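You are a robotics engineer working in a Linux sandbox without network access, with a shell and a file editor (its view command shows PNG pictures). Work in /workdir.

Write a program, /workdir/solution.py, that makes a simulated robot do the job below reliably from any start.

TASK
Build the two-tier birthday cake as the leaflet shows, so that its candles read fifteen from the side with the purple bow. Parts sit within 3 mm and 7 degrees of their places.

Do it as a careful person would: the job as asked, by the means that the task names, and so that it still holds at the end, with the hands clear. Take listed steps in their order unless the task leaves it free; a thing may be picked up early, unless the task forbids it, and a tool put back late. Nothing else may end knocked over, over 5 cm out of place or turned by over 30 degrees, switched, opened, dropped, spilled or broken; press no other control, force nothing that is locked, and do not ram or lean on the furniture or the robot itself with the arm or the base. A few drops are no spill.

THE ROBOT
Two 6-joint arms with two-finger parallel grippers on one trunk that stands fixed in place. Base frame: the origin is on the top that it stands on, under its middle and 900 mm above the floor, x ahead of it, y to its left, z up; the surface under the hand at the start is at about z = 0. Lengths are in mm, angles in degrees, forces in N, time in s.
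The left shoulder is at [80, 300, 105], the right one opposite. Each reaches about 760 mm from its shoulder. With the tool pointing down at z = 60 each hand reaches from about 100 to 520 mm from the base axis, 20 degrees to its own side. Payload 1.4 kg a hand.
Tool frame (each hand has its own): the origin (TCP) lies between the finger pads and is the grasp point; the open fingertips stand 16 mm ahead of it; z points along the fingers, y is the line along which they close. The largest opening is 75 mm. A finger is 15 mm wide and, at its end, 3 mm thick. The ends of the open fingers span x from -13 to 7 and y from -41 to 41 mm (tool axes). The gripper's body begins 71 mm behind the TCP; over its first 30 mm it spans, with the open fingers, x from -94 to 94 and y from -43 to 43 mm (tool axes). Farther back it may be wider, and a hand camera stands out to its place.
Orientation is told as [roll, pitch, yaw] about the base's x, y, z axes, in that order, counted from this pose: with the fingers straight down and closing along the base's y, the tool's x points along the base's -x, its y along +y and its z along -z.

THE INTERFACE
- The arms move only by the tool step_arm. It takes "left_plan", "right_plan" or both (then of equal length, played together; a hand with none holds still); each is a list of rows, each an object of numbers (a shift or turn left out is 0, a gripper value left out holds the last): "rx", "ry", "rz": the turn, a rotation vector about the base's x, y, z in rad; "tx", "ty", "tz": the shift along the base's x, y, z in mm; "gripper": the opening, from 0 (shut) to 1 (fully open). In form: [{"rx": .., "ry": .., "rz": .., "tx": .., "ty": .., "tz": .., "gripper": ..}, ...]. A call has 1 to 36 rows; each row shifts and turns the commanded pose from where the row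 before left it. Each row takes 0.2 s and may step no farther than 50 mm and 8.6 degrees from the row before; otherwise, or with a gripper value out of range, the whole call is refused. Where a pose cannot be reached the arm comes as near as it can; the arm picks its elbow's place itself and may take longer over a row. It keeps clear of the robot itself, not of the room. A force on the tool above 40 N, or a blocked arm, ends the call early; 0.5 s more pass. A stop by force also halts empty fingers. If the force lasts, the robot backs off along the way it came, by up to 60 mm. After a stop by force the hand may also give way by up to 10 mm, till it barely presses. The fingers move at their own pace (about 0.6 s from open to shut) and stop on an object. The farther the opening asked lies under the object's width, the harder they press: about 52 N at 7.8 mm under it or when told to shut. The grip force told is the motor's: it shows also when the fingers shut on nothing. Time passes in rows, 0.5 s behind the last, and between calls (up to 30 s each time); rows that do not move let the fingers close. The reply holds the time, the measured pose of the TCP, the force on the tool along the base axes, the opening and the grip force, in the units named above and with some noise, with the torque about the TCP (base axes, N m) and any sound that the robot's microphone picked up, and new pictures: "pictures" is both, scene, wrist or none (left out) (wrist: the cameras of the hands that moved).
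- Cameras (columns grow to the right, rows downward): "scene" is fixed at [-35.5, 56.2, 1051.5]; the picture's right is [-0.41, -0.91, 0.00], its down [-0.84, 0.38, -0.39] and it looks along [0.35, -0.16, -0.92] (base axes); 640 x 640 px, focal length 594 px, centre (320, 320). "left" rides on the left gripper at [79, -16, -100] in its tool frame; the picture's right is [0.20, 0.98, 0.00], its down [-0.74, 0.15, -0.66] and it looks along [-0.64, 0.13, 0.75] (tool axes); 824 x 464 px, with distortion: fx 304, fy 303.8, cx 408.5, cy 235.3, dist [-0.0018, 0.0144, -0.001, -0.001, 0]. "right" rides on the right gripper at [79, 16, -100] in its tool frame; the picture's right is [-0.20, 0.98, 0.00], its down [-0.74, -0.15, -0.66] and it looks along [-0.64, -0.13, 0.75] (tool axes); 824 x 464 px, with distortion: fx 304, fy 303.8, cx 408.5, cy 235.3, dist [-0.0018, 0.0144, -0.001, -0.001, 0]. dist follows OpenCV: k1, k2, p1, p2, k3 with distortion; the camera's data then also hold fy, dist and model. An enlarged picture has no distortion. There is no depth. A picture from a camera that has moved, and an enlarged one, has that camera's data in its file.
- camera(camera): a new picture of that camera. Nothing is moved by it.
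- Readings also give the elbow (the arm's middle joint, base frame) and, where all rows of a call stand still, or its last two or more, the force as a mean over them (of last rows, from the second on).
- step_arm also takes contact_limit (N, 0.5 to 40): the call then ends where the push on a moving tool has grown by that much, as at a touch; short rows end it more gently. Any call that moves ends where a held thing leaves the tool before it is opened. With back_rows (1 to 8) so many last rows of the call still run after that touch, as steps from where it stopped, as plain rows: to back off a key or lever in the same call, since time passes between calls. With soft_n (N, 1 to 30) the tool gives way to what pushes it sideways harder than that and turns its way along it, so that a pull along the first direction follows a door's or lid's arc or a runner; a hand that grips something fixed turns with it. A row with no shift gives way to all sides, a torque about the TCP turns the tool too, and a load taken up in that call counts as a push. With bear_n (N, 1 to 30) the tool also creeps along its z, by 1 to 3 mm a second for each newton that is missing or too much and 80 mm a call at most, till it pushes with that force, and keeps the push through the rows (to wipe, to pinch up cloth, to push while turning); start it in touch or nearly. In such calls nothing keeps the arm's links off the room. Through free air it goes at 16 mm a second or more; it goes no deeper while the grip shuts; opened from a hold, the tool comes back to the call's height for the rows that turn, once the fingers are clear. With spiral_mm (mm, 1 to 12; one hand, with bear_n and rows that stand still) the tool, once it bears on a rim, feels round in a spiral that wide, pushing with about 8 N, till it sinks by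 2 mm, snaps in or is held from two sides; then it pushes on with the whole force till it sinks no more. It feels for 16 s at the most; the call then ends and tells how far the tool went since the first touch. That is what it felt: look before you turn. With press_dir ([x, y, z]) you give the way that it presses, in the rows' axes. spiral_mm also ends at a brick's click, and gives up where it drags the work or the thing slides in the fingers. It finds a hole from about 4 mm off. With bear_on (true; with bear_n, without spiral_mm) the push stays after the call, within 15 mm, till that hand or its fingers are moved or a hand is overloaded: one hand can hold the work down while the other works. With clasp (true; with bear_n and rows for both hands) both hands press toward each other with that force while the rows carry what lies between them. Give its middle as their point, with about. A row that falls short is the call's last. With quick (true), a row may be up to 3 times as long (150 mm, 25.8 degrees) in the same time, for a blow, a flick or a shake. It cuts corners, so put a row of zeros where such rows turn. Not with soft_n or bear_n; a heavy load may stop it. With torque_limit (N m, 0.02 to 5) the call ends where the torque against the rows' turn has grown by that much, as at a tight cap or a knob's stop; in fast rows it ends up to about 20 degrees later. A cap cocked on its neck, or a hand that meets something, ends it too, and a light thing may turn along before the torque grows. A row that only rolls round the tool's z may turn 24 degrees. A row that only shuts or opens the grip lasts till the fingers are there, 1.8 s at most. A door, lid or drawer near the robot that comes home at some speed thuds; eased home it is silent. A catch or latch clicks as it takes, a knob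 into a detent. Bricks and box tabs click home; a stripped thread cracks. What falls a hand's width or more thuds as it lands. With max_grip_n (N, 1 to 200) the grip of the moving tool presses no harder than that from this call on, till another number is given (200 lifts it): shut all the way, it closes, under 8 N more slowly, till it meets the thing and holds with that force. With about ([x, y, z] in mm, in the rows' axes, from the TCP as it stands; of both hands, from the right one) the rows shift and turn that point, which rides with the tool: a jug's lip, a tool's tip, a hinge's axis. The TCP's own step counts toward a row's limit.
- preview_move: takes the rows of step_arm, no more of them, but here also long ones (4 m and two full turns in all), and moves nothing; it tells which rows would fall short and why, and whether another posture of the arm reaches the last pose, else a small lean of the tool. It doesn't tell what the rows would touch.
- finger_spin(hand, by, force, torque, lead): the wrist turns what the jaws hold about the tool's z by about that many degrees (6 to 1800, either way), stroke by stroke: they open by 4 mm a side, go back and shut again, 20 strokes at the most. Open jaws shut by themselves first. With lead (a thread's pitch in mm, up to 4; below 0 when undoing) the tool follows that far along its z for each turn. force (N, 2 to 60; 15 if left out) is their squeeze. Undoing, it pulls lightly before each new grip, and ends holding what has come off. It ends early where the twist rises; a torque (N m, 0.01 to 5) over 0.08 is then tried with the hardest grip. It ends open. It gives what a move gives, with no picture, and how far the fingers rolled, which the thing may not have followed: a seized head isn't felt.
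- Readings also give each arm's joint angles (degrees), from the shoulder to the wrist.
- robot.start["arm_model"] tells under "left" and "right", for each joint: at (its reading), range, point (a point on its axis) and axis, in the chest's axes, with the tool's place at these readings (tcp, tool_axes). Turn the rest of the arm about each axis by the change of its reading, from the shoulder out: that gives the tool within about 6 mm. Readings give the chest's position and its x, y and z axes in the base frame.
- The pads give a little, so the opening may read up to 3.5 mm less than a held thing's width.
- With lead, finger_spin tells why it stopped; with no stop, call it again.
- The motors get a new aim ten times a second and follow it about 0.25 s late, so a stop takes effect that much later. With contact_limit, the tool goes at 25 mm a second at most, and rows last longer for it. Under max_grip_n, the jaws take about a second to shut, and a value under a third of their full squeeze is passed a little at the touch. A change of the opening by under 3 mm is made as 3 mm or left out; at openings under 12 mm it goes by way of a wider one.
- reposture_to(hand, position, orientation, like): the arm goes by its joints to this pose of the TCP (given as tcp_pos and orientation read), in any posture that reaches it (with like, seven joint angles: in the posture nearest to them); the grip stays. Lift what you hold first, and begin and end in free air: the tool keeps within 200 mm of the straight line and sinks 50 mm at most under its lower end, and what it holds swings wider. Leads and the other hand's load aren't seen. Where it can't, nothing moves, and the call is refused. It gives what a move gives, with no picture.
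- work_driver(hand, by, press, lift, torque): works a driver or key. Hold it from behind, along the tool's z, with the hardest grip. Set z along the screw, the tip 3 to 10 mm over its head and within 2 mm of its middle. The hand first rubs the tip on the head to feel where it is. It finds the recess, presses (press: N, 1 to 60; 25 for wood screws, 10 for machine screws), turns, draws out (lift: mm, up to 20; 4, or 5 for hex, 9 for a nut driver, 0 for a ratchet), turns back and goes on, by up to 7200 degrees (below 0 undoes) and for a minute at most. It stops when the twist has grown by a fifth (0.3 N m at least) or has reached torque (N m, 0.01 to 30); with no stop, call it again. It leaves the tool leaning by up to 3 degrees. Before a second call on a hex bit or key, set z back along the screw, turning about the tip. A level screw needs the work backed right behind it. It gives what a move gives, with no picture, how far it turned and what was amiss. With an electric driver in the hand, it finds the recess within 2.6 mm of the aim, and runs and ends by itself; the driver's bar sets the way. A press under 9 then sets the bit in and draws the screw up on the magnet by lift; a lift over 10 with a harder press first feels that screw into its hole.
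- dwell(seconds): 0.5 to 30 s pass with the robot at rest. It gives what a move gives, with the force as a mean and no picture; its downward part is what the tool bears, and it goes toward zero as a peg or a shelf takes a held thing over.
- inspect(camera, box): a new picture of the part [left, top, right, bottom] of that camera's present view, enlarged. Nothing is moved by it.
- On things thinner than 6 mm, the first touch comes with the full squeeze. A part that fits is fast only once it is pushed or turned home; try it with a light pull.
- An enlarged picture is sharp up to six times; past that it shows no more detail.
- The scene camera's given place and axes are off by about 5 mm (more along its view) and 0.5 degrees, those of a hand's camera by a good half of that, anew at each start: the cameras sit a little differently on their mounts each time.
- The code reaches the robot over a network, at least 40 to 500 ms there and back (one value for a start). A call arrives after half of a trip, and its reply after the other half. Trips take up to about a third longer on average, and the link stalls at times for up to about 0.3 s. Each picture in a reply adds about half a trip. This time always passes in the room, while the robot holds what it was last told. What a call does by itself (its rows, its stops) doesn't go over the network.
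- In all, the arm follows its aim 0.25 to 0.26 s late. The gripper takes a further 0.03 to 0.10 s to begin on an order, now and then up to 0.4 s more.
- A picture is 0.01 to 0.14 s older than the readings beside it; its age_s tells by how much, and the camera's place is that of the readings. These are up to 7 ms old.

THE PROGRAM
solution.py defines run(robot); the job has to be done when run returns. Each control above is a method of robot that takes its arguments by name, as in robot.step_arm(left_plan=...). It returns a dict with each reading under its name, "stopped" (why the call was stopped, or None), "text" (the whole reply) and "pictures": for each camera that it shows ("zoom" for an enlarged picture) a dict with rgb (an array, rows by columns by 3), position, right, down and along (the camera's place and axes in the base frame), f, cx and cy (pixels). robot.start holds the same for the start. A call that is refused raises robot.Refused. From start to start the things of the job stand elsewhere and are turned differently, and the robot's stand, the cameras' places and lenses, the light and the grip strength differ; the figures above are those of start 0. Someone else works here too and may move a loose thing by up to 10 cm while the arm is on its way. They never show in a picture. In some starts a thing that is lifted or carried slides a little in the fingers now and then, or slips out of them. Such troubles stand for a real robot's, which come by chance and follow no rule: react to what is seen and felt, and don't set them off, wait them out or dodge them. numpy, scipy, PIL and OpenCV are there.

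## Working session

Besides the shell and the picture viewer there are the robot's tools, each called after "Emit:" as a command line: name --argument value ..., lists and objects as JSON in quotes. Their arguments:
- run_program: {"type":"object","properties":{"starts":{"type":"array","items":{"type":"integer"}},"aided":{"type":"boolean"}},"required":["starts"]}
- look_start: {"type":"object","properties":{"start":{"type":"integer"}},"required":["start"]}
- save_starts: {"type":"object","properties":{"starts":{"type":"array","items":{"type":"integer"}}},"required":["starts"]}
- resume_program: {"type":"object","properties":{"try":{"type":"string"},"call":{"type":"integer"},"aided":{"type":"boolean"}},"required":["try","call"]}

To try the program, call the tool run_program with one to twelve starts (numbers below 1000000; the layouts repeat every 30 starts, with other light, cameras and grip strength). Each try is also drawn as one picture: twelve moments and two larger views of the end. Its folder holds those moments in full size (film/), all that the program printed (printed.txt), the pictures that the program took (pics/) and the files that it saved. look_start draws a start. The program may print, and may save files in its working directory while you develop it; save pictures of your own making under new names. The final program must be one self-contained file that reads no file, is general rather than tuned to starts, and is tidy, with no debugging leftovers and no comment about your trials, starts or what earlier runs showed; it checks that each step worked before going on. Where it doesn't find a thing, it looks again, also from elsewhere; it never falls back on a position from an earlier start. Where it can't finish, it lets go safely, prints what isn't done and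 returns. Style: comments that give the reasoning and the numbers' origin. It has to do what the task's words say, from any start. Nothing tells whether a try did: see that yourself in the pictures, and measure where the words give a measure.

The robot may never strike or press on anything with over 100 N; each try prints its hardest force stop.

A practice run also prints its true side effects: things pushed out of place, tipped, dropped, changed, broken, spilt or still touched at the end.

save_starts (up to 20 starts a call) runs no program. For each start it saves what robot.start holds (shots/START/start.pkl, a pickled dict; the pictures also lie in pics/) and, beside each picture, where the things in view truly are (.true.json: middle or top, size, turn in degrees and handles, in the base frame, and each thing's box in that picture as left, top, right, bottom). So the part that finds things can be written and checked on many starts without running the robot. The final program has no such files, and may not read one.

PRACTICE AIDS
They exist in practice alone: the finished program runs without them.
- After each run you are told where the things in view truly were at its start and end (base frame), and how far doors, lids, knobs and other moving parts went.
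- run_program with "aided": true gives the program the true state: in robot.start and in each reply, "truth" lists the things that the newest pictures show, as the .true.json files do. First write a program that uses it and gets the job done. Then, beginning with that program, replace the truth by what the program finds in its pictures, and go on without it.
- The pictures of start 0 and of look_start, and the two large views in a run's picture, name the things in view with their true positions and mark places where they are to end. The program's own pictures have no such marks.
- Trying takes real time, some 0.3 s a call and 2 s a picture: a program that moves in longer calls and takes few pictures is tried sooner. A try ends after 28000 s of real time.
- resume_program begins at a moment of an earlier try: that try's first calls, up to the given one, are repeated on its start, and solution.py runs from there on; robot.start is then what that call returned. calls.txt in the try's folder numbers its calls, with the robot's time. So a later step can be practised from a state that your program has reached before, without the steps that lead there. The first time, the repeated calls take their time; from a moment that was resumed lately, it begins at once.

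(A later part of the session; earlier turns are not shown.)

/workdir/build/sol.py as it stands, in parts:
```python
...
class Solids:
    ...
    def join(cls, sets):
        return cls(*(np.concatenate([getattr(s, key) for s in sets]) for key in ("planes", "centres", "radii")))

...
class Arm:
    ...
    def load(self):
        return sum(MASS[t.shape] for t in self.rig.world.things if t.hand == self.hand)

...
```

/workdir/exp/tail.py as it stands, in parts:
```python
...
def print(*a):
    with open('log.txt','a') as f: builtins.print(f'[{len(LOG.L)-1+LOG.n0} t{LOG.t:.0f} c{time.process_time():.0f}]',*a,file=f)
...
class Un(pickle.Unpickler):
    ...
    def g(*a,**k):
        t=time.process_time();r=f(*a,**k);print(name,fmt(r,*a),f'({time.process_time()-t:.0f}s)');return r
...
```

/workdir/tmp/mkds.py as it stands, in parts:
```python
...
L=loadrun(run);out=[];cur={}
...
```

```bash
cd /workdir; ls -t exp | head -20; python3 - <<'E'
import pickle,glob
for f in sorted(glob.glob('runs/0[234]*/log.pkl')):
    if int(f[5:8])<27: continue
    try: L=pickle.load(open(f,'rb'))
    except Exception as e: continue
    i=0;out=[]
    while i<len(L):
        n,k,r=L[i]
        rows=k.get('right_plan',[])
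        if n=='step_arm' and 0<k.get('max_grip_n',999)<=12 and rows and rows[0].get('gripper')==0:
            s='%.1f|'%L[i-1][2].get('right_gripper_width',0);t0=L[i-1][2].get('time',0);j=i
            while j<len(L) and j<i+6:
                n2,k2,r2=L[j]
                if j>i and any('gripper' in x and x['gripper']>0 for x in k2.get('right_plan',[])): break
                if 'time' in r2: s+=' %s@%.1f:%.1f/%.1f'%(k2.get('max_grip_n','-'),r2['time']-t0,r2['right_gripper_width'],r2['right_finger_force'])
                j+=1
            out.append(s);i=j
        else: i+=1
    if out and int(f[5:8])>=40: print(f[5:-8],len(out));print('\n'.join('   '+o for o in out[:4]))
E
```

```text
cap.py
r5.py
r4.py
r3.py
r2.py
r1.py
z10.py
z9.py
z8.py
z7.py
z6.py
z5.py
z4.py
z3.py
z2.py
z1.py
y1.py
tail.py
noroses.py
x8.py
040_start220 16
   16.8| 1.5@1.8:10.7/2.9 -@2.7:10.7/2.8 -@3.5:10.7/2.2 7.5@4.9:10.4/4.7 -@5.8:10.4/4.7
   17.4| 2.5@1.2:11.3/6.5 -@2.0:11.0/4.2 -@2.9:10.7/2.9
   16.8| 3.5@1.8:10.7/2.9 -@2.7:10.7/2.6 -@3.5:10.7/1.8 7.5@4.9:10.4/4.5 -@5.8:10.4/4.2
   16.2| 1.0@1.7:10.7/2.9 -@2.6:10.7/2.4 -@3.4:10.7/2.0 7.5@4.8:10.4/4.4 -@5.7:10.4/4.1
040_start222 16
   16.8| 3.5@1.8:10.8/1.6 -@2.6:10.8/1.7 -@3.4:10.8/1.5 7.5@4.2:10.8/4.2 -@5.0:10.5/4.0
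   16.4| 1.0@1.7:11.2/3.3 -@2.4:11.2/3.2 -@3.2:11.5/4.2
   16.4| 1.5@1.7:11.2/3.2 -@2.5:11.2/4.3 -@3.3:11.2/2.5
   17.1| 2.5@1.7:11.2/3.5 -@2.5:11.2/3.1 -@3.3:11.2/3.1
040_start223 1
   16.3| 1.0@2.0:8.8/32.1 -@3.0:7.3/23.7 -@3.9:6.8/19.8
040_start228 1
   16.1| 1.5@2.1:8.9/29.1 -@3.2:7.4/21.8 -@4.3:6.7/18.9
040_start229 16
   17.6| 2.5@1.2:11.4/5.0 -@2.0:11.1/2.9 -@2.8:11.1/4.2
   16.2| 3.5@1.7:10.7/2.2 -@2.5:10.9/3.7 -@3.3:10.8/2.4 7.5@4.7:10.5/4.2 -@5.5:10.5/3.6
   16.5| 1.0@1.7:11.2/3.2 -@2.5:11.1/3.4 -@3.3:11.2/3.1
   16.2| 1.5@1.7:11.1/3.1 -@2.6:11.1/3.5 -@3.4:11.2/3.7
040_start230 5
   16.3| 3.5@1.8:9.2/36.9 -@2.7:9.2/4.5 -@3.6:9.3/5.1
   16.3| 1.0@2.0:8.8/2.7 -@2.9:9.2/4.4 -@3.8:9.3/5.0
   16.3| 1.5@1.8:8.8/1.7 -@2.7:9.3/4.7 -@3.6:9.3/4.9
   17.2| 2.5@1.3:10.9/3.7 -@2.2:10.9/3.5 -@3.1:10.9/4.1 7.5@4.0:9.6/21.5 -@5.4:8.8/5.2
045_start118 11
   12.8| 3@1.4:10.8/2.5 -@2.2:10.8/2.2 -@3.0:10.8/1.7 9@3.8:10.0/7.8 -@4.6:10.0/6.3 -@5.4:9.6/5.6
   12.0| 4.5@1.4:9.6/4.1 -@2.2:10.0/5.2 -@3.0:10.0/4.4
   12.0| 3@0.8:10.4/33.7 -@2.1:9.6/4.4 -@2.9:9.6/4.9
   12.0| 4.5@1.5:10.0/4.6 -@2.3:10.0/5.2 -@3.1:10.0/4.8
045_start220 9
   12.8| 3@1.6:11.0/4.0 -@2.5:11.0/3.3 -@3.3:11.0/3.8
   11.9| 4.5@1.6:10.7/6.8 -@2.5:10.4/5.4 -@3.3:10.1/4.9
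   12.2| 3@1.5:11.3/3.8 -@2.4:11.0/3.4 -@3.2:11.0/3.5
   12.2| 4.5@1.5:10.4/6.6 -@2.4:10.4/4.3 -@3.3:10.1/3.9
045_start223 14
   12.3| 4.5@1.7:10.5/2.9 -@2.7:10.5/2.7 -@3.7:10.5/2.7 9@5.2:9.9/8.5 -@6.1:9.8/6.8 -@7.1:9.6/6.5
   12.6| 3@1.7:10.7/2.6 -@2.7:10.7/2.6 -@3.7:10.7/2.8
   12.6| 4.5@1.7:10.7/2.9 -@2.6:10.5/2.3 -@3.6:10.5/3.0 9@5.1:9.8/8.0 -@6.1:9.8/6.5 -@7.1:9.6/6.7
   12.6| 3@1.7:10.5/2.3 -@2.7:10.5/2.7 -@3.7:10.5/2.2
045_start228 14
   12.0| 3@1.9:9.8/38.2 -@3.0:9.6/4.8 -@4.1:9.8/5.1
   12.7| 4.5@1.3:10.8/7.2 -@2.4:10.3/4.4 -@3.5:10.3/4.2
   12.5| 3@1.8:10.6/3.2 -@2.9:10.6/2.0 -@4.1:10.6/3.1 9@5.2:10.1/8.0 -@6.3:9.6/6.0 -@7.4:9.6/6.2
   11.5| 4.5@1.9:9.8/3.1 -@3.0:10.1/4.0 -@4.2:10.1/4.4
045_start229 2
   12.5| 4.5@1.5:10.7/3.8 -@2.3:10.7/3.8 -@3.1:10.8/5.2 9@3.9:10.1/7.9 -@4.7:9.9/6.4 -@5.5:9.8/5.9
   12.7| 3@1.5:9.6/34.3 -@2.3:8.1/26.2 -@3.1:7.2/21.3
045_start230 2
   12.3| 3@2.0:8.5/2.5 -@2.9:8.8/4.8 -@3.8:8.8/4.8
   11.8| 4.5@1.6:7.9/53.1 -@2.5:7.9/5.0 -@3.4:7.9/5.1
047_start118 3
   12.8| 12@1.0:11.2/8.7 6@1.8:10.8/6.1 6@2.6:10.4/4.3
   15.2| 7.8@1.8:10.0/5.7 6@2.6:10.0/5.6 6@3.4:10.0/5.9
   12.0| 7.8@1.5:9.2/29.4 6@2.3:8.0/23.7 6@3.1:7.2/19.6
047_start220 15
   12.8| 7.8@1.1:11.0/9.2 6@2.0:10.4/6.4 6@2.8:10.4/4.7
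   12.2| 10@1.5:10.4/6.3 6@2.4:10.4/4.6 6@3.3:10.1/4.2
   15.1| 12@1.2:10.4/17.6 6@2.1:9.9/4.2 6@2.9:9.9/3.9
   11.9| 12@2.0:9.9/7.1 6@2.8:9.9/6.5 6@3.7:9.6/6.2
047_start228 10
   12.0| 12@1.8:10.1/10.1 6@2.9:9.6/7.2 6@4.0:9.6/7.0
   15.6| 7.8@2.0:9.6/7.6 6@3.1:9.6/6.6 6@4.2:9.6/7.1
   12.5| 7.8@1.3:11.0/9.8 6@2.4:10.3/5.9 6@3.6:10.1/4.8
   12.0| 10@1.9:10.3/5.7 6@3.0:9.8/7.9 6@4.1:9.6/7.1
047_start229 12
   15.5| 7.8@2.0:9.4/3.1 6@2.8:9.5/6.8 6@3.6:9.4/6.0
   12.3| 7.8@1.0:10.7/9.3 6@1.8:10.0/7.2 6@2.6:9.8/4.6
   12.7| 10@1.0:10.8/6.8 6@1.8:10.4/5.0 6@2.6:10.1/3.8
   15.2| 12@1.0:10.7/11.5 6@2.3:10.0/3.5 6@3.1:10.0/3.5
047_start230 4
   12.3| 7.8@1.7:9.3/1.5 6@2.6:9.0/5.3 6@3.5:9.0/5.4
   12.0| 10@1.1:9.8/10.6 6@1.9:9.2/6.6 6@2.8:9.0/6.0
   15.0| 12@1.3:9.2/18.6 6@2.2:8.4/8.1 6@3.1:8.4/8.5
   12.4| 12@1.1:8.8/27.6 6@2.0:7.6/21.4 6@3.4:6.5/3.6
```

```bash
cd /workdir; for f in exp/z{3,5,7,8,9,10}.py; do echo "## $f"; head -c 1100 $f; done; ls runs | sed 's/_start.*//' | uniq -c | tail -28 | tr '\n' ' '
```

```text
## exp/z3.py
import os,random
PROT=[[(13,200,0),(8.3,200,3)],[(15.5,200,0),(8.3,200,3)],[(24,200,0),(8.3,200,3)],[(13,200,0),(8.3,7.9,3)]]
def run(robot):
    c=int(open('/workdir/tmp/cnt').read());open('/workdir/tmp/cnt','w').write(str(c+1))
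    T=[robot.start['time']];least=[99]
    def go(w=None,n=1,**k):
        rows=[{'tx':0} for i in range(n)]
        if w is not None: rows[0]['gripper']=w/75
        r=robot.step_arm(right_plan=rows,**k);d=r['time']-T[0];T[0]=r['time'];least[0]=min(least[0],r['right_gripper_width'])
        return f"{r['right_gripper_width']}/{r['right_finger_force']:.0f}"+(f'@{d:.1f}' if w is not None and w<12 else '')+('!' if r['stopped'] else '')
    with open('/workdir/tmp/z.log','a') as f:
        print(os.getcwd().split('/')[-1],PROT[c%len(PROT)],file=f)
        for rep in range(4):
            t=''
            for ask,lim,n in PROT[c%len(PROT)]: t+=' | '+' '.join([go(ask,max_grip_n=lim)]+[go() for _ in range(n)])
            print('   ',t,file=f,flush=True);go(24,8,max_grip_n=200)
            if least[0]<8.2: break
## exp/z5.py

SURVEY.pop('left')
ROWS=[[7.3,9.0]]
def _run(robot):
    s=int(os.getcwd().split('start')[-1])
    Lookout.find_bow=Lookout.cover=Lookout.find_missing=lambda *a:None
    job=Job(robot);job.eyes.survey();w=job.world;rig=job.rig;sm=w.named(SMALL_CAKE)[0];g=Grips.of(SMALL_CAKE);h='right';arm=job.arms[h]
    line=None;W=np.diag([1,1,.7,25,25,25])
    def rd(): return f' {arm.state.width}/{arm.squeeze:.0f}'
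    for k in range(3):
        y=(sm.T@g.T)[...,:3,1]
        c=pick_costs(w,h,sm,g,sm.T)+(0 if line is None else 100*(np.abs(y@line)>.35))+20*((sm.T@g.T)[...,0,2]<0)
        p=best_grip(sm,h,g,c);line=(sm.T@p.grip)[:3,1];print(fplan(p),'az %.0f'%(np.degrees(np.arctan2(line[1],line[0]))%180))
        if p.cost>60: break
        def tool(b): return sm.T@p.grip@pose((0,0,-b))
        rig.go(h,w.readings_for(h,tool(BACK)),26,[UNSEEN.at(pose((0,0,-30)))])
        for b in (BACK/2,0):
            job.eyes.look(h,sm);arm.slide(tool(b),26);arm.settle(tool(b),np.zeros(3),W,2.5 if b else 1.5,2)
        arm.send(np.zeros((1,6)),15.5,max_grip_n=200);t=rd()+' |';t0=LOG.t;low=arm.tool
        try:## exp/z7.py

SURVEY.pop('left')
def _run(robot):
    s=int(os.getcwd().split('start')[-1])
    Lookout.find_bow=Lookout.cover=Lookout.find_missing=lambda *a:None
    job=Job(robot);job.eyes.survey();w=job.world;rig=job.rig;sm=w.named(SMALL_CAKE)[0];g=Grips.of(SMALL_CAKE);h='right';arm=job.arms[h]
    line=None;W=np.diag([1,1,.7,25,25,25])
    def rd(): return f' {arm.state.width}/{arm.squeeze:.0f}'
    for k in range(3):
        y=(sm.T@g.T)[...,:3,1]
        c=pick_costs(w,h,sm,g,sm.T)+(0 if line is None else 100*(np.abs(y@line)>.35))+20*((sm.T@g.T)[...,0,2]<0)
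        p=best_grip(sm,h,g,c);line=(sm.T@p.grip)[:3,1];print(fplan(p),'az %.0f'%(np.degrees(np.arctan2(line[1],line[0]))%180))
        if p.cost>60: break
        def tool(b): return sm.T@p.grip@pose((0,0,-b))
        rig.go(h,w.readings_for(h,tool(BACK)),26,[UNSEEN.at(pose((0,0,-30)))])
        for b in (BACK/2,0):
            job.eyes.look(h,sm);arm.slide(tool(b),26);arm.settle(tool(b),np.zeros(3),W,2.5 if b else 1.5,2)
        a=15.15;t=''
        for i in range(7):
            arm.send(np.zeros((2,6)),a,max_grip_n=200);t+=f' a{a:.1f}## exp/z8.py

SURVEY.pop('left')
def _run(robot):
    s=int(os.getcwd().split('start')[-1])
    Lookout.find_bow=Lookout.cover=Lookout.find_missing=lambda *a:None
    job=Job(robot);job.eyes.survey();w=job.world;rig=job.rig;sm=w.named(SMALL_CAKE)[0];g=Grips.of(SMALL_CAKE);h='right';arm=job.arms[h]
    W=np.diag([1,1,.7,25,25,25])
    def rd(): return f' {arm.state.width}/{arm.squeeze:.0f}'
    c=pick_costs(w,h,sm,g,sm.T)+20*((sm.T@g.T)[...,0,2]<0)
    p=best_grip(sm,h,g,c)
    def tool(b): return sm.T@p.grip@pose((0,0,-b))
    rig.go(h,w.readings_for(h,tool(BACK)),26,[UNSEEN.at(pose((0,0,-30)))])
    for b in (BACK/2,0):
        job.eyes.look(h,sm);arm.slide(tool(b),26);arm.settle(tool(b),np.zeros(3),W,2.5 if b else 1.5,2)
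    combos=[(16.5,1.5),(17.2,2.5),(16.5,3.5),(16.8,1.0)]
    for k in range(16):
        a,L=combos[(k+s)%4]
        arm.send(np.zeros((1,6)),26,max_grip_n=200);arm.send(np.zeros((15,6)),a)
        t0=LOG.t;arm.send(np.zeros((1,6)));base=LOG.t-t0
        t=f'a{a} L{L} w0 {arm.state.width} |';t0=LOG.t
        try:
            arm.send(np.zeros((1,6)),0,max_grip_n=L);t+=rd()+f'@{## exp/z9.py
def run(robot):
    T=[robot.start['time']];f=open('log.txt','w')
    def go(w=None,n=1,row=None,**k):
        rows=[dict(row or {'tx':0})]+[{'tx':0}]*(n-1)
        if w is not None: rows[0]['gripper']=w/75
        r=robot.step_arm(right_plan=rows,**k);d=r['time']-T[0];T[0]=r['time'];go.r=r;go.w=r['right_gripper_width']
        return f" {r['right_gripper_width']}/{r['right_finger_force']:.0f}{f'@{d:.1f}' if w is not None or k else ''}{'!' if r['stopped'] else ''}"
    for k in range(9):
        go(20,22 if k else 1,max_grip_n=200);go(15)
        a,b=[(11.1,9.0),(11.7,9.2),(11.1,9.4)][k%3]
        t=f'a{a} b{b}'+go(a)+go()+' |'+go(b)+go()+go()+go()
        print(t,file=f,flush=True);print(t)
        if '!' in t or go.w<8.8: break
## exp/z10.py

SURVEY.pop('left')
def _run(robot):
    s=int(os.getcwd().split('start')[-1])
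    Lookout.find_bow=Lookout.cover=Lookout.find_missing=lambda *a:None
    job=Job(robot);job.eyes.survey();w=job.world;rig=job.rig;sm=w.named(SMALL_CAKE)[0];g=Grips.of(SMALL_CAKE);h='right';arm=job.arms[h]
    W=np.diag([1,1,.7,25,25,25])
    def rd(): return f' {arm.state.width}/{arm.squeeze:.0f}'
    c=pick_costs(w,h,sm,g,sm.T)+20*((sm.T@g.T)[...,0,2]<0)
    p=best_grip(sm,h,g,c)
    def tool(b): return sm.T@p.grip@pose((0,0,-b))
    rig.go(h,w.readings_for(h,tool(BACK)),26,[UNSEEN.at(pose((0,0,-30)))])
    for b in (BACK/2,0):
        job.eyes.look(h,sm);arm.slide(tool(b),26);arm.settle(tool(b),np.zeros(3),W,2.5 if b else 1.5,2)
    combos=[(12.4,7.8),(12.4,10),(15.3,12),(12.4,12),(15.3,7.8)]
    for k in range(15):
        a,L=combos[(k+s)%5]
        arm.send(np.zeros((20 if k else 1,6)),19,max_grip_n=200);arm.send(np.zeros((2,6)),a)
        t0=LOG.t;arm.send(np.zeros((1,6)));base=LOG.t-t0
        t=f'a{a} L{L}{rd()} |';t0=LOG.t
        try:
            arm.send(np.zeros((1,6)),0,max_grip_n=L);t+=rd()      2 026      12 027       2 028       1 029       1 030       1 031       1 032       1 033       1 034       1 035       4 036       4 037       6 038       5 039       6 040       1 041       1 042       1 043       1 044       6 045       1 046       5 047       1 048       1 049       1 050       1 051       1 052      12 053 
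```

```bash
cd /workdir; python3 - <<'E'
import pickle,glob
# all closings of the right gripper onto the dowel by position alone (no force limit)
for f in sorted(glob.glob('runs/0*/log.pkl')):
    try: L=pickle.load(open(f,'rb'))
    except Exception as e: continue
    lim=200;out=[]
    for i,x in enumerate(L):
        if len(x)!=3: break
        n,k,r=x
        if n!='step_arm' or 'right_plan' not in k: continue
        lim=k.get('max_grip_n',lim);g=[x['gripper']*75 for x in k['right_plan'] if 'gripper' in x]
        if g and 5<g[-1]<11.8 and r.get('right_finger_force',0)>1.5:
            s='lim%s %.1f->%s:'%(lim,L[i-1][2].get('right_gripper_width',0),[round(a,1) for a in g][-3:])
            for j in range(i,min(i+4,len(L))):
                if j>i and any('gripper' in x for x in L[j][1].get('right_plan',[])): break
                if 'time' in L[j][2]: s+=' %.1f/%.1f'%(L[j][2]['right_gripper_width'],L[j][2]['right_finger_force'])
            out.append(s)
    if out: print(f[5:-8],len(out),' | '.join(out[:5])[:520])
E
```

```text
014_start53 1 lim9.5 25.8->[8.0]: 9.2/22.9 8.3/0.1
014_start55 1 lim200 26.2->[8.0]: 9.0/8.6 9.0/8.2 8.8/8.8
014_start56 2 lim7.8 26.4->[7.5]: 9.4/5.4 9.4/5.7 9.4/5.2 | lim7.8 26.4->[7.5]: 9.6/16.7 9.1/6.1 9.2/6.4
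014_start57 1 lim200 26.2->[7.0]: 9.3/14.4 8.6/11.9 8.5/11.0
014_start58 2 lim9.5 26.4->[7.0]: 10.1/6.6 9.9/5.5 9.9/5.3 | lim9.5 25.8->[7.0]: 9.3/18.4 8.6/8.6 8.6/9.0
015_start61 3 lim200 15.4->[9.8]: 10.5/16.4 9.1/44.8 10.1/4.9 | lim200 15.0->[9.4]: 9.4/45.1 12.6/1.6 9.4/0.1 | lim200 15.7->[9.0]: 7.0/42.3 9.8/0.0 9.8/0.0 9.8/0.1
015_start65 1 lim200 15.2->[9.8]: 10.1/15.5 11.3/7.9 8.5/45.7
015_start66 4 lim6 15.2->[9.0]: 10.1/3.6 10.1/4.0 10.1/4.1 10.1/4.6 | lim6.5 15.2->[8.5]: 10.5/3.4 10.5/3.2 10.5/3.4 10.5/4.0 | lim7 15.2->[8.0]: 10.1/4.9 10.1/4.7 10.1/3.6 10.1/4.5 | lim7.5 15.2->[7.0]: 10.9/5.4 10.5/4.5 10.5/4.4 10.5/4.3
015_start69 4 lim200 15.4->[9.8]: 10.3/17.2 13.0/0.1 10.5/4.8 | lim200 15.7->[9.4]: 10.3/19.2 12.4/0.0 9.2/0.8 | lim200 15.1->[9.0]: 9.2/3.5 9.2/3.9 8.9/3.6 9.2/4.4 | lim200 15.9->[8.6]: 8.6/4.0 8.4/3.1
015_start70 4 lim6 15.2->[9.0]: 9.8/3.3 10.1/3.9 10.1/3.7 10.1/4.1 | lim6.5 14.8->[8.5]: 10.5/2.1 10.9/4.1 10.9/4.0 10.9/4.0 | lim7 16.0->[8.0]: 9.4/3.2 9.8/4.6 9.8/4.9 9.8/4.2 | lim7.5 16.0->[7.0]: 9.8/5.2 9.8/4.9 9.8/5.1 9.8/4.6
015_start74 4 lim6 15.5->[9.0]: 10.4/4.4 10.5/4.1 10.5/4.6 10.4/4.0 | lim6.5 15.6->[8.5]: 10.4/4.0 10.4/4.3 10.5/4.3 10.5/4.6 | lim7 15.1->[8.0]: 10.0/5.6 10.0/5.2 10.0/5.1 9.9/4.7 | lim7.5 16.0->[7.0]: 10.2/6.1 10.0/5.3 10.0/5.3 10.0/5.8
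016_start66 3 lim7.9 15.2->[8.5]: 10.9/5.1 10.5/3.9 10.5/3.6 10.5/3.6 | lim7.9 16.0->[8.1]: 10.5/5.8 10.1/4.6 10.1/3.6 10.1/3.7 | lim7.9 15.6->[8.1]: 10.9/7.8 10.5/5.9 9.4/22.6 8.6/18.6
016_start72 5 lim7 15.1->[8.9]: 10.1/5.4 9.9/5.5 9.9/4.9 9.9/4.5 | lim7 15.7->[8.7]: 10.7/7.3 10.4/4.9 10.1/4.7 10.1/4.1 | lim7 15.4->[8.5]: 9.9/5.6 9.9/5.0 9.9/4.7 9.9/4.1 | lim7 15.4->[8.3]: 10.1/3.5 10.1/4.0 10.1/3.8 10.1/3.8 | lim7 15.4->[8.1]: 9.9/15.8 9.3/5.9 9.3/5.7 9.3/5.1
016_start73 5 lim7 15.5->[8.5]: 10.1/2.8 10.1/3.5 10.1/3.9 10.1/4.4 | lim7 15.8->[8.5]: 10.1/3.3 10.1/3.8 10.1/3.4 10.1/3.5 | lim7 15.1->[8.5]: 10.4/19.9 9.7/3.9 10.1/4.1 10.1/4.7 | lim7 15.1->[8.1]: 9.7/4.1 9.7/3.4 9.7/3.8 9.7/3.7 | lim7 15.1->[8.1]: 10.1/6.0 10.1/4.5 9.7/4.2 9.7/4.2
016_start75 3 lim6 15.8->[8.3]: 10.6/2.9 10.6/3.8 10.6/3.6 10.6/3.1 | lim6 15.8->[7.6]: 10.2/2.6 10.6/4.4 10.2/4.2 10.6/4.7 | lim7.5 15.8->[8.1]: 11.2/7.6 10.6/5.0 8.9/21.9 9.2/4.1
016_start76 4 lim7 15.9->[8.9]: 10.9/15.8 10.7/3.9 10.7/3.9 10.7/4.6 | lim7 15.6->[8.7]: 10.7/16.9 10.1/4.8 10.1/5.2 10.1/5.4 | lim7 15.5->[8.5]: 10.3/16.6 9.8/3.1 9.8/3.3 9.9/3.2 | lim7 15.2->[8.3]: 10.0/4.7 10.0/5.0 10.5/8.0 10.7/8.4
016_start77 5 lim7 15.6->[8.5]: 10.5/6.5 10.2/5.3 10.2/5.5 10.2/5.2 | lim7 15.3->[8.5]: 9.9/3.4 9.9/4.6 9.9/4.6 9.9/4.7 | lim7 15.3->[8.5]: 10.5/18.1 9.6/3.8 9.6/4.2 9.9/3.7 | lim7 15.0->[8.1]: 9.9/14.8 9.6/4.4 9.6/4.2 9.6/4.0 | lim7 15.9->[8.1]: 9.9/4.7 9.6/4.2 9.9/5.0 9.9/5.0
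016_start78 5 lim7.9 15.3->[8.5]: 9.9/7.5 9.7/6.7 9.7/6.2 9.7/6.2 | lim7.9 15.7->[8.1]: 10.1/7.0 9.7/6.3 9.7/6.3 9.7/6.4 | lim7.9 15.8->[8.1]: 10.3/5.7 10.1/6.0 10.1/5.4 10.1/5.7 | lim7.9 15.8->[7.6]: 10.1/7.2 9.9/6.5 9.7/5.5 9.7/5.8 | lim7.9 15.8->[7.6]: 10.1/7.3 9.7/5.9 9.7/6.4 9.7/5.8
016_start79 6 lim6 16.0->[8.3]: 10.6/3.3 10.6/3.4 10.6/3.6 10.6/3.9 | lim6 15.6->[7.6]: 10.3/4.3 10.6/4.9 10.6/4.8 10.6/4.7 | lim7.5 16.0->[8.1]: 10.3/5.3 10.3/4.8 10.3/4.2 10.3/3.8 | lim7.5 15.6->[7.6]: 9.5/5.0 9.5/5.2 9.5/5.6 9.5/5.0 | lim7 15.6->[8.3]: 9.5/3.9 9.5/4.2 9.9/4.5 9.9/4.8
016_start80 3 lim7 15.3->[8.9]: 10.8/18.6 10.2/4.0 10.2/4.2 10.2/5.3 | lim7 15.6->[8.7]: 10.2/3.2 10.2/3.2 10.2/3.8 10.2/3.4 | lim7 15.3->[8.5]: 9.9/4.2 9.9/4.3 10.2/4.3 10.2/4.3
016_start82 5 lim7.9 15.9->[8.5]: 11.1/8.0 10.8/6.3 10.5/5.0 9.3/22.5 | lim7.9 15.3->[8.1]: 9.9/7.0 9.6/5.7 8.1/27.4 7.8/28.4 | lim7.9 15.6->[8.1]: 9.0/10.4 8.4/5.1 8.4/5.1 | lim7.9 15.3->[7.6]: 8.1/27.7 8.1/1.0 8.4/4.7 | lim7.9 15.3->[7.6]: 8.4/42.9 5.4/50.6 7.2/0.0
016_start83 4 lim6 15.8->[8.3]: 10.3/4.2 10.3/4.7 10.5/5.2 10.5/5.7 | lim6 16.0->[7.6]: 10.5/4.3 10.3/4.1 10.5/4.9 10.5/5.0 | lim7.5 16.0->[8.1]: 11.1/7.9 10.5/5.0 9.0/24.2 8.8/12.1 | lim7.5 15.3->[7.6]: 9.2/4.9 9.2/4.4 9.2/4.4 9.2/3.8
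017_start85 1 lim7 15.6->[8.7]: 10.8/28.2 10.3/3.0 9.8/8.8 9.6/7.5
017_start87 2 lim7 16.2->[8.7]: 10.8/4.9 10.3/4.0 10.0/8.7 9.7/6.8 | lim7 16.5->[8.7]: 11.3/4.3 9.7/5.1 9.7/4.7 9.7/5.2
017_start88 4 lim7 14.8->[8.7]: 11.3/4.3 9.8/4.4 9.8/4.7 9.8/5.5 | lim7 17.2->[8.7]: 10.9/5.5 9.4/6.0 9.4/4.7 9.4/5.0 | lim7 16.8->[8.7]: 10.5/4.2 10.5/4.8 10.1/8.1 10.5/9.3 | lim7 17.2->[8.7]: 9.0/17.7 9.4/4.2 9.8/5.1 9.8/5.2
017_start89 3 lim7 15.0->[8.7]: 9.9/7.9 9.5/6.4 9.5/5.6 9.5/5.7 | lim7 17.3->[8.7]: 11.2/5.9 8.5/29.6 8.8/7.4 8.5/5.6 | lim9.5 0.0->[10.0]: 13.9/2.5 9.5/0.0
017_start90 1 lim7 17.4->[8.7]: 10.1/37.7 9.9/4.2 9.7/8.9 9.5/7.6
017_start94 4 lim7 15.3->[8.7]: 10.5/37.0 10.3/3.2 9.9/8.5 9.7/7.1 | lim7 16.2->[8.7]: 10.7/4.7 10.5/3.1 10.1/8.0 9.7/6.8 | lim7 16.4->[8.7]: 10.7/3.0 10.5/3.4 10.1/8.4 9.7/6.7 | lim7 16.8->[8.7]: 10.9/8.0 8.8/23.1 7.1/47.8
017_start95 1 lim7 14.3->[8.7]: 11.2/4.2 15.4/0.1 9.0/0.0
019_start100 12 lim4 15.9->[8.7]: 10.1/3.7 10.3/4.1 10.4/4.6 10.4/5.0 | lim6 14.6->[8.7]: 10.5/18.7 10.0/4.0 10.0/4.1 10.0/3.9 | lim6 15.3->[8.7]: 10.5/20.1 7.2/58.5 | lim7 14.2->[7.2]: 7.2/4.2 7.2/3.7 7.0/3.4 7.0/3.0 | lim4 13.0->[7.2]: 7.2/5.7 7.0/4.4 6.9/4.0 6.9/3.3
019_start101 11 lim6 15.5->[8.7]: 10.5/2.2 10.5/2.7 10.5/2.7 10.5/3.2 | lim6 15.6->[8.7]: 10.2/2.4 10.4/3.0 10.4/3.5 10.4/2.7 | lim7 15.5->[8.7]: 9.5/5.2 9.7/5.3 9.7/5.6 9.9/5.9 | lim4 14.8->[8.7]: 11.6/4.5 11.2/2.3 9.5/19.3 5.4/58.8 | lim6 13.6->[7.2]: 6.8/7.2 6.5/5.3 6.3/4.1 6.1/4.1
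019_start102 20 lim6 15.0->[8.7]: 10.5/16.2 10.1/4.8 10.1/4.8 10.1/4.5 | lim7 15.4->[8.7]: 10.1/3.7 10.1/3.2 10.1/3.1 10.1/3.1 | lim4 15.4->[8.7]: 10.8/16.5 9.4/3.4 9.8/4.5 9.8/4.2 | lim6 15.7->[8.7]: 10.5/15.3 10.1/3.6 10.1/3.3 10.1/3.2 | lim6 15.4->[8.7]: 9.4/2.6 9.8/3.9 9.8/4.0 9.8/3.5
019_start103 7 lim7 15.2->[8.7]: 10.1/4.3 10.1/3.5 10.1/3.0 10.1/3.7 | lim4 15.4->[8.7]: 10.6/45.9 10.3/4.5 10.1/3.9 10.1/3.6 | lim6 14.5->[8.7]: 11.3/5.0 9.7/22.0 8.7/16.2 7.1/52.4 | lim6 14.0->[7.2]: 7.8/21.5 7.8/7.7 | lim7 13.8->[7.2]: 7.6/25.0 7.6/7.9
019_start104 18 lim4 15.6->[8.7]: 10.5/4.3 10.8/5.8 10.8/5.3 10.5/4.5 | lim6 14.7->[8.7]: 11.4/4.1 10.2/17.3 9.9/4.0 9.9/4.6 | lim6 15.6->[8.7]: 9.3/2.2 9.6/4.0 9.6/4.6 9.6/4.1 | lim7 15.3->[8.7]: 9.9/37.8 9.9/3.6 9.9/3.9 9.9/3.9 | lim4 15.3->[8.7]: 9.6/3.3 9.9/3.2 9.9/3.5 9.9/4.1
019_start105 19 lim6 16.4->[8.7]: 10.8/2.4 10.8/2.7 10.8/2.0 10.8/1.9 | lim6 16.0->[8.7]: 10.0/3.3 10.0/3.4 10.0/3.4 10.0/3.4 | lim7 15.2->[8.7]: 10.4/19.3 10.0/3.1 10.0/4.2 10.0/4.1 | lim4 15.2->[8.7]: 10.4/18.9 8.4/56.3 6.8/47.0 | lim6 13.6->[7.2]: 7.2/31.5 7.6/6.7 7.2/5.2
019_start106 15 lim6 14.5->[8.7]: 11.6/4.9 9.9/19.0 7.3/51.6 | lim7 13.9->[7.2]: 7.6/22.6 7.9/5.9 | lim4 13.9->[7.2]: 7.6/22.6 7.6/5.5 | lim6 13.9->[7.2]: 7.6/23.7 7.6/6.9 | lim6 13.5->[7.2]: 7.6/6.4
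019_start107 11 lim7 15.0->[8.7]: 10.4/6.9 10.1/6.1 9.9/5.1 9.9/5.3 | lim4 15.8->[8.7]: 10.4/3.3 10.4/2.6 10.4/2.9 10.4/3.7 | lim6 14.7->[8.7]: 9.9/35.5 9.9/3.7 9.9/3.8 10.1/4.0 | lim6 16.3->[8.7]: 10.4/4.5 10.2/4.3 10.1/3.3 10.1/4.3 | lim7 15.4->[8.7]: 9.8/3.3 9.8/3.2 9.9/3.8 9.9/3.6
019_start96 12 lim4 15.5->[8.7]: 10.1/3.7 10.1/3.3 10.1/3.5 10.4/4.6 | lim6 15.5->[8.7]: 10.1/3.2 10.1/3.3 10.1/3.3 10.1/3.2 | lim6 15.5->[8.7]: 10.1/2.7 10.1/3.6 10.1/3.1 10.1/3.5 | lim7 15.5->[8.7]: 10.8/17.2 10.1/4.9 10.1/4.9 10.1/4.5 | lim4 15.1->[8.7]: 11.5/3.2 11.5/2.1 9.4/3.7 9.7/4.4
019_start97 18 lim6 15.2->[8.7]: 10.1/4.2 10.1/4.1 10.1/4.0 10.3/4.5 | lim6 16.5->[8.7]: 10.3/4.6 10.1/4.3 10.1/3.8 10.1/3.9 | lim7 15.4->[8.7]: 9.3/2.1 9.5/5.7 9.5/5.9 9.5/6.0 | lim4 14.4->[8.7]: 11.2/4.7 11.0/2.4 9.7/21.9 9.9/2.6 | lim6 13.9->[7.2]: 10.6/4.5 8.6/21.0 8.0/0.5
019_start98 7 lim6 16.1->[8.7]: 10.5/4.3 10.8/3.6 10.8/4.2 10.8/4.7 | lim7 14.9->[8.7]: 11.5/3.9 9.9/18.1 9.6/3.4 9.6/4.1 | lim4 14.9->[8.2]: 11.5/2.8 9.9/20.6 9.0/3.7 9.3/4.4 | lim6 13.3->[7.5]: 10.2/3.5 10.2/3.3 10.2/2.6 10.2/3.1 | lim6 14.3->[7.5]: 10.5/28.1 9.0/19.0 6.2/56.9
019_start99 13 lim7 15.8->[8.7]: 10.1/2.4 10.1/2.4 10.1/3.5 10.1/2.9 | lim4 16.6->[8.7]: 11.3/5.0 11.0/2.5 10.8/2.7 11.0/2.5 | lim6 15.4->[8.7]: 9.6/3.6 9.6/4.3 9.6/4.2 9.6/3.7 | lim6 13.7->[7.2]: 7.2/26.0 7.4/6.3 | lim7 14.4->[7.2]: 7.0/53.9 11.5/0.1
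020_start109 7 lim5 16.0->[8.5]: 10.8/3.6 11.0/4.1 11.0/3.8 11.0/4.1 | lim6 15.8->[8.5]: 10.4/3.3 10.4/2.9 10.4/3.2 10.3/3.0 | lim5 15.7->[8.5]: 10.1/2.9 10.1/3.0 10.1/3.4 10.1/3.2 | lim6 16.4->[8.5]: 10.6/2.8 10.4/2.4 10.4/2.3 10.4/2.4 | lim5 16.6->[8.5]: 10.6/3.5 10.6/2.9 10.6/3.7 10.6/3.6
020_start111 4 lim5 15.8->[8.5]: 10.5/5.7 10.4/4.7 10.4/4.3 10.4/5.0 | lim6 15.6->[8.5]: 10.0/2.5 10.4/3.6 10.2/3.8 10.2/3.4 | lim5 15.5->[8.5]: 10.4/16.7 9.7/3.1 9.9/3.7 9.9/3.9 | lim6 16.3->[8.5]: 11.1/4.5 9.4/16.6 7.1/49.8
020_start113 3 lim5 16.0->[8.5]: 10.5/3.2 10.5/2.7 10.5/2.5 10.5/2.6 | lim6 15.6->[8.5]: 9.4/3.0 9.5/4.5 9.7/5.0 9.7/5.1 | lim5 16.7->[8.5]: 8.8/29.3 9.5/3.1
020_start115 1 lim5 15.7->[8.5]: 8.6/23.0 11.3/0.1
020_start117 8 lim5 15.5->[8.5]: 10.4/4.1 10.4/4.2 10.4/3.5 10.4/4.0 | lim6 15.8->[8.5]: 10.4/3.3 10.4/3.2 10.4/3.2 10.4/3.0 | lim5 15.5->[8.5]: 10.1/3.1 10.1/3.5 10.4/2.7 10.4/2.8 | lim6 15.5->[8.5]: 10.1/3.3 10.1/2.6 10.1/3.1 10.4/3.6 | lim5 15.5->[8.5]: 10.4/3.3 10.4/2.4 10.4/2.8 10.4/3.1
020_start119 3 lim5 15.7->[8.5]: 10.5/3.9 10.5/4.1 10.5/4.5 10.8/4.1 | lim6 15.7->[8.5]: 9.4/3.1 9.4/4.9 9.4/5.1 9.4/5.1 | lim5 15.7->[8.5]: 10.1/17.3 7.0/56.9
021_start120 1 lim200 16.0->[10.9]: 10.3/51.8 11.1/0.1
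021_start121 9 lim1.5 13.9->[8.5]: 11.0/4.0 11.3/3.3 11.3/3.6 11.3/3.7 | lim1.5 14.5->[8.5]: 11.0/2.0 11.0/2.0 11.0/1.3 11.0/2.0 | lim1.5 13.9->[8.5]: 11.6/2.9 11.6/3.4 11.6/3.4 11.6/4.0 | lim1.5 14.8->[8.5]: 10.7/17.0 10.1/3.9 10.1/3.7 10.1/3.4 | lim1.5 14.5->[8.5]: 11.3/4.5 11.0/3.1 11.0/2.1 11.0/2.5
021_start123 5 lim200 16.0->[10.5]: 10.9/21.8 9.0/41.8 | lim1 10.1->[8.5]: 9.4/2.3 | lim1 10.1->[8.5]: 8.6/24.7 9.4/1.1 | lim1 10.9->[8.5]: 9.0/19.0 9.4/0.1 | lim1 10.1->[8.5]: 8.6/25.0 9.4/2.2
021_start124 1 lim200 16.0->[10.9]: 8.9/47.6
021_start125 9 lim1.5 14.2->[8.5]: 10.4/4.1 10.4/3.4 10.4/4.3 10.4/3.6 | lim1.5 14.6->[8.5]: 11.6/4.8 11.2/3.3 11.2/3.3 11.2/3.7 | lim1.5 14.1->[8.5]: 11.8/3.1 11.6/1.9 11.4/1.9 11.6/2.5 | lim1.5 13.9->[8.5]: 11.0/33.8 11.0/4.1 11.0/3.7 11.0/3.2 | lim1.5 14.1->[8.5]: 11.6/2.8 11.2/2.1 11.2/1.3 11.2/1.4
021_start126 4 lim1.5 14.8->[10.6]: 11.5/4.6 11.5/4.6 11.5/3.7 | lim1.5 14.4->[10.6]: 10.8/28.6 11.2/2.9 11.2/1.3 | lim1.5 14.0->[10.6]: 9.0/37.9 | lim1.5 14.4->[10.6]: 10.8/2.2 10.8/1.4 10.8/0.7
021_start127 6 lim200 15.5->[10.5]: 11.5/6.0 11.2/4.2 11.2/4.7 11.2/4.2 | lim1 11.2->[8.5]: 11.2/3.6 11.2/4.3 11.2/4.2 11.2/3.9 | lim200 15.1->[10.5]: 11.5/7.3 11.2/4.9 10.8/3.9 10.4/2.8 | lim200 15.5->[10.5]: 11.5/4.6 10.8/0.0 | lim1 10.8->[8.5]: 8.6/17.9 9.4/7.4
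021_start130 2 lim1.5 14.6->[10.6]: 11.4/4.1 | lim1.5 14.2->[10.6]: 11.2/34.8 8.6/58.1
024_start120 2 lim200 16.0->[8.5]: 10.8/21.1 9.4/8.3 9.2/7.9 9.2/8.0 | lim200 16.2->[8.5]: 10.7/23.4 8.1/52.0 6.1/52.0
024_start123 6 lim5 74.9->[6.4]: 67.1/5.1 66.7/4.1 66.7/4.7 67.1/4.3 | lim7 74.9->[6.4]: 67.1/4.7 67.1/5.0 67.1/5.3 67.1/5.5 | lim7 74.1->[6.4]: 18.7/3.9 16.4/6.5 16.4/7.0 16.4/7.1 | lim7.9 74.9->[6.4]: 64.0/4.5 60.5/3.4 60.5/4.7 60.5/3.8 | lim7 74.5->[6.4]: 65.5/13.3 60.5/4.3 60.5/3.3 60.5/3.7
024_start124 2 lim200 16.0->[8.5]: 10.4/20.6 8.9/7.9 8.9/8.5 8.9/8.2 | lim200 16.0->[8.5]: 10.1/21.9 7.0/53.5
024_start127 6 lim5 74.9->[6.4]: 65.2/9.0 59.8/20.4 55.8/7.1 55.4/6.2 | lim7 74.9->[6.4]: 63.4/13.5 58.3/21.1 57.6/4.4 57.6/4.0 | lim7 74.9->[6.4]: 64.1/8.8 61.2/3.9 60.5/3.4 59.8/2.8 | lim7.9 74.9->[6.4]: 64.8/5.2 60.1/5.9 59.4/4.2 59.0/3.2 | lim7 74.5->[6.4]: 63.7/14.6 61.6/2.8 60.8/2.2 60.5/2.2
024_start128 1 lim200 16.5->[8.5]: 9.4/16.0 9.2/8.7 7.0/56.2
024_start132 3 lim200 16.5->[8.5]: 10.7/21.3 9.3/8.7 9.3/8.4 9.3/8.3 | lim200 16.2->[8.5]: 10.4/20.2 9.0/8.5 9.0/8.9 9.0/8.8 | lim200 16.2->[8.5]: 10.1/20.7 7.0/50.7
026_start30 1 lim5 16.9->[8.5]: 11.2/6.2 10.7/2.6 9.1/20.9 9.4/33.3
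026_start35 2 lim5 14.8->[8.5]: 11.5/3.8 9.4/5.1 9.4/5.5 9.4/4.9 | lim5 16.2->[8.5]: 10.4/2.3 10.4/2.0 10.1/7.4 9.7/5.8
027_start183 4 lim6 16.8->[8.5]: 11.2/9.0 | lim6 16.1->[8.5]: 9.8/3.6 9.8/5.0 9.8/4.5 9.8/4.6 | lim6 15.7->[8.5]: 10.8/5.7 10.5/3.2 8.8/23.3 | lim6 15.4->[8.5]: 9.8/16.6 9.1/2.6 9.4/3.6 9.4/3.2
027_start184 2 lim6 15.5->[8.5]: 11.2/17.0 | lim6 15.8->[8.5]: 10.4/2.5 10.4/2.9 10.4/3.2 10.4/3.2
027_start185 13 lim6 15.5->[8.5]: 8.8/28.4 | lim6 16.0->[8.5]: 9.2/5.3 | lim6 15.3->[8.5]: 9.7/16.7 8.8/2.4 8.8/3.1 8.8/2.9 | lim6 14.5->[8.5]: 11.3/5.1 | lim6 15.1->[8.5]: 9.2/3.2 9.9/6.9 9.9/7.2 9.9/6.5
027_start187 1 lim6 15.7->[8.5]: 9.2/3.3 9.4/4.8 9.5/5.0 9.5/5.0
027_start195 3 lim6 16.0->[8.5]: 10.6/4.0 10.4/3.9 10.4/3.6 10.6/5.3 | lim6 15.8->[8.5]: 10.8/5.0 10.8/4.5 10.6/3.6 10.6/3.5 | lim6 16.0->[8.5]: 10.8/36.9 10.6/3.5 10.6/4.0 10.6/3.7
027_start197 7 lim6 16.4->[8.5]: 11.3/4.0 | lim6 15.2->[8.5]: 9.8/32.0 8.2/50.5 | lim6 15.2->[8.5]: 7.8/30.2 | lim6 15.2->[8.5]: 8.6/12.6 | lim6 16.0->[8.5]: 9.0/6.8 8.6/4.9
027_start198 3 lim6 16.0->[8.5]: 10.7/4.0 10.4/3.3 10.4/2.6 10.4/2.9 | lim6 16.6->[8.5]: 11.3/3.6 | lim6 15.3->[8.5]: 10.5/3.9 10.4/3.7 10.5/3.7 10.7/3.6
027_start200 2 lim6 16.4->[8.5]: 10.3/3.9 10.3/4.6 10.4/4.8 10.4/4.8 | lim6 14.8->[8.5]: 9.9/4.6 9.9/4.7 10.1/4.8 10.1/4.6
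027_start209 2 lim6 14.6->[8.5]: 11.7/5.9 | lim6 15.6->[8.5]: 10.7/15.9 9.6/4.4 9.6/5.6 9.6/5.2
028_start190 21 lim200 15.0->[10.9]: 11.6/21.8 11.6/21.3 | lim6 15.6->[8.5]: 11.6/22.0 11.6/21.9 11.6/21.8 11.6/21.6 | lim200 15.8->[8.5]: 11.4/27.0 11.4/27.1 | lim200 15.4->[10.9]: 11.8/8.1 11.8/7.9 | lim6 16.7->[8.5]: 11.8/7.0 11.8/6.6 11.8/7.6 11.8/6.5
028_start209 21 lim200 15.3->[10.9]: 11.4/23.2 11.4/23.6 | lim6 15.3->[8.5]: 11.4/21.5 11.4/21.2 11.4/20.9 11.4/20.3 | lim200 15.6->[8.5]: 11.4/24.1 11.4/23.8 | lim200 15.3->[10.9]: 11.7/7.8 11.7/8.3 | lim6 16.9->[8.5]: 11.7/6.4 11.7/6.5 11.7/6.3 11.7/6.4
036_start211 2 lim200 15.6->[7.3, 9.0]: 10.3/15.1 9.7/7.7 9.7/6.9 | lim200 15.6->[7.3, 9.0]: 9.7/7.3 9.4/7.1 7.4/49.5 7.6/18.6
036_start213 1 lim200 15.4->[7.3, 9.0]: 9.9/19.1 5.8/59.7 9.3/0.1
036_start214 3 lim200 15.7->[7.3, 9.0]: 9.7/6.4 9.7/6.7 9.7/6.4 | lim200 15.7->[7.3, 9.0]: 8.9/53.9 5.4/54.4 8.6/0.1 | lim200 15.7->[7.3, 9.0]: 11.3/24.4 11.1/22.7 10.8/21.5
036_start215 3 lim200 16.0->[7.3, 9.0]: 10.5/13.8 9.8/4.5 9.8/3.9 | lim200 16.0->[7.3, 9.0]: 9.8/7.4 9.8/6.7 9.8/6.8 | lim200 15.6->[7.3, 9.0]: 9.8/3.6 9.8/3.8 10.1/4.7
037_start216 2 lim200 15.3->[7.0]: 8.6/18.9 8.6/6.5 8.6/7.0 8.6/6.8 | lim200 15.6->[7.0]: 9.1/27.3 8.1/21.7 7.5/18.8 7.3/17.3
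037_start217 1 lim200 14.9->[7.0]: 9.4/24.4 5.7/57.4 7.8/0.1
037_start218 1 lim200 15.2->[7.0]: 9.8/29.1 8.2/20.4 11.3/0.1 7.0/4.5
037_start219 1 lim200 15.8->[7.0]: 9.2/25.2 8.2/19.6 11.6/0.0 11.6/0.0
038_start220 1 lim6 19.7->[8.5]: 11.0/7.9 10.7/5.2 10.4/4.8 12.2/0.1
038_start221 3 lim6 15.2->[8.5]: 10.7/4.5 10.7/4.1 10.7/3.9 10.0/7.1 | lim6 19.6->[8.5]: 10.4/5.3 10.0/4.9 10.0/4.1 9.6/9.5 | lim6 15.2->[8.5]: 10.0/4.0 10.4/4.0 10.4/4.9 9.6/8.4
038_start222 1 lim6 19.9->[8.5]: 11.2/8.3 10.8/5.1 10.5/4.3 8.8/18.8
038_start223 1 lim6 15.3->[8.5]: 9.6/3.8 9.3/2.8
038_start224 3 lim6 15.3->[8.5]: 10.1/3.2 10.1/3.2 10.1/3.1 9.7/8.1 | lim6 19.5->[8.5]: 10.9/6.0 10.5/4.2 10.5/3.9 10.1/8.6 | lim6 19.7->[8.5]: 10.5/17.6 9.7/3.9 9.9/4.3 9.7/8.6
038_start226 3 lim6 15.1->[8.5]: 10.6/15.7 10.4/4.7 10.3/4.0 9.8/9.0 | lim6 20.5->[8.5]: 11.4/4.4 9.7/16.7 9.6/5.7 | lim6 20.4->[8.5]: 10.4/15.6 10.4/6.7 10.2/5.1 9.7/7.7
```

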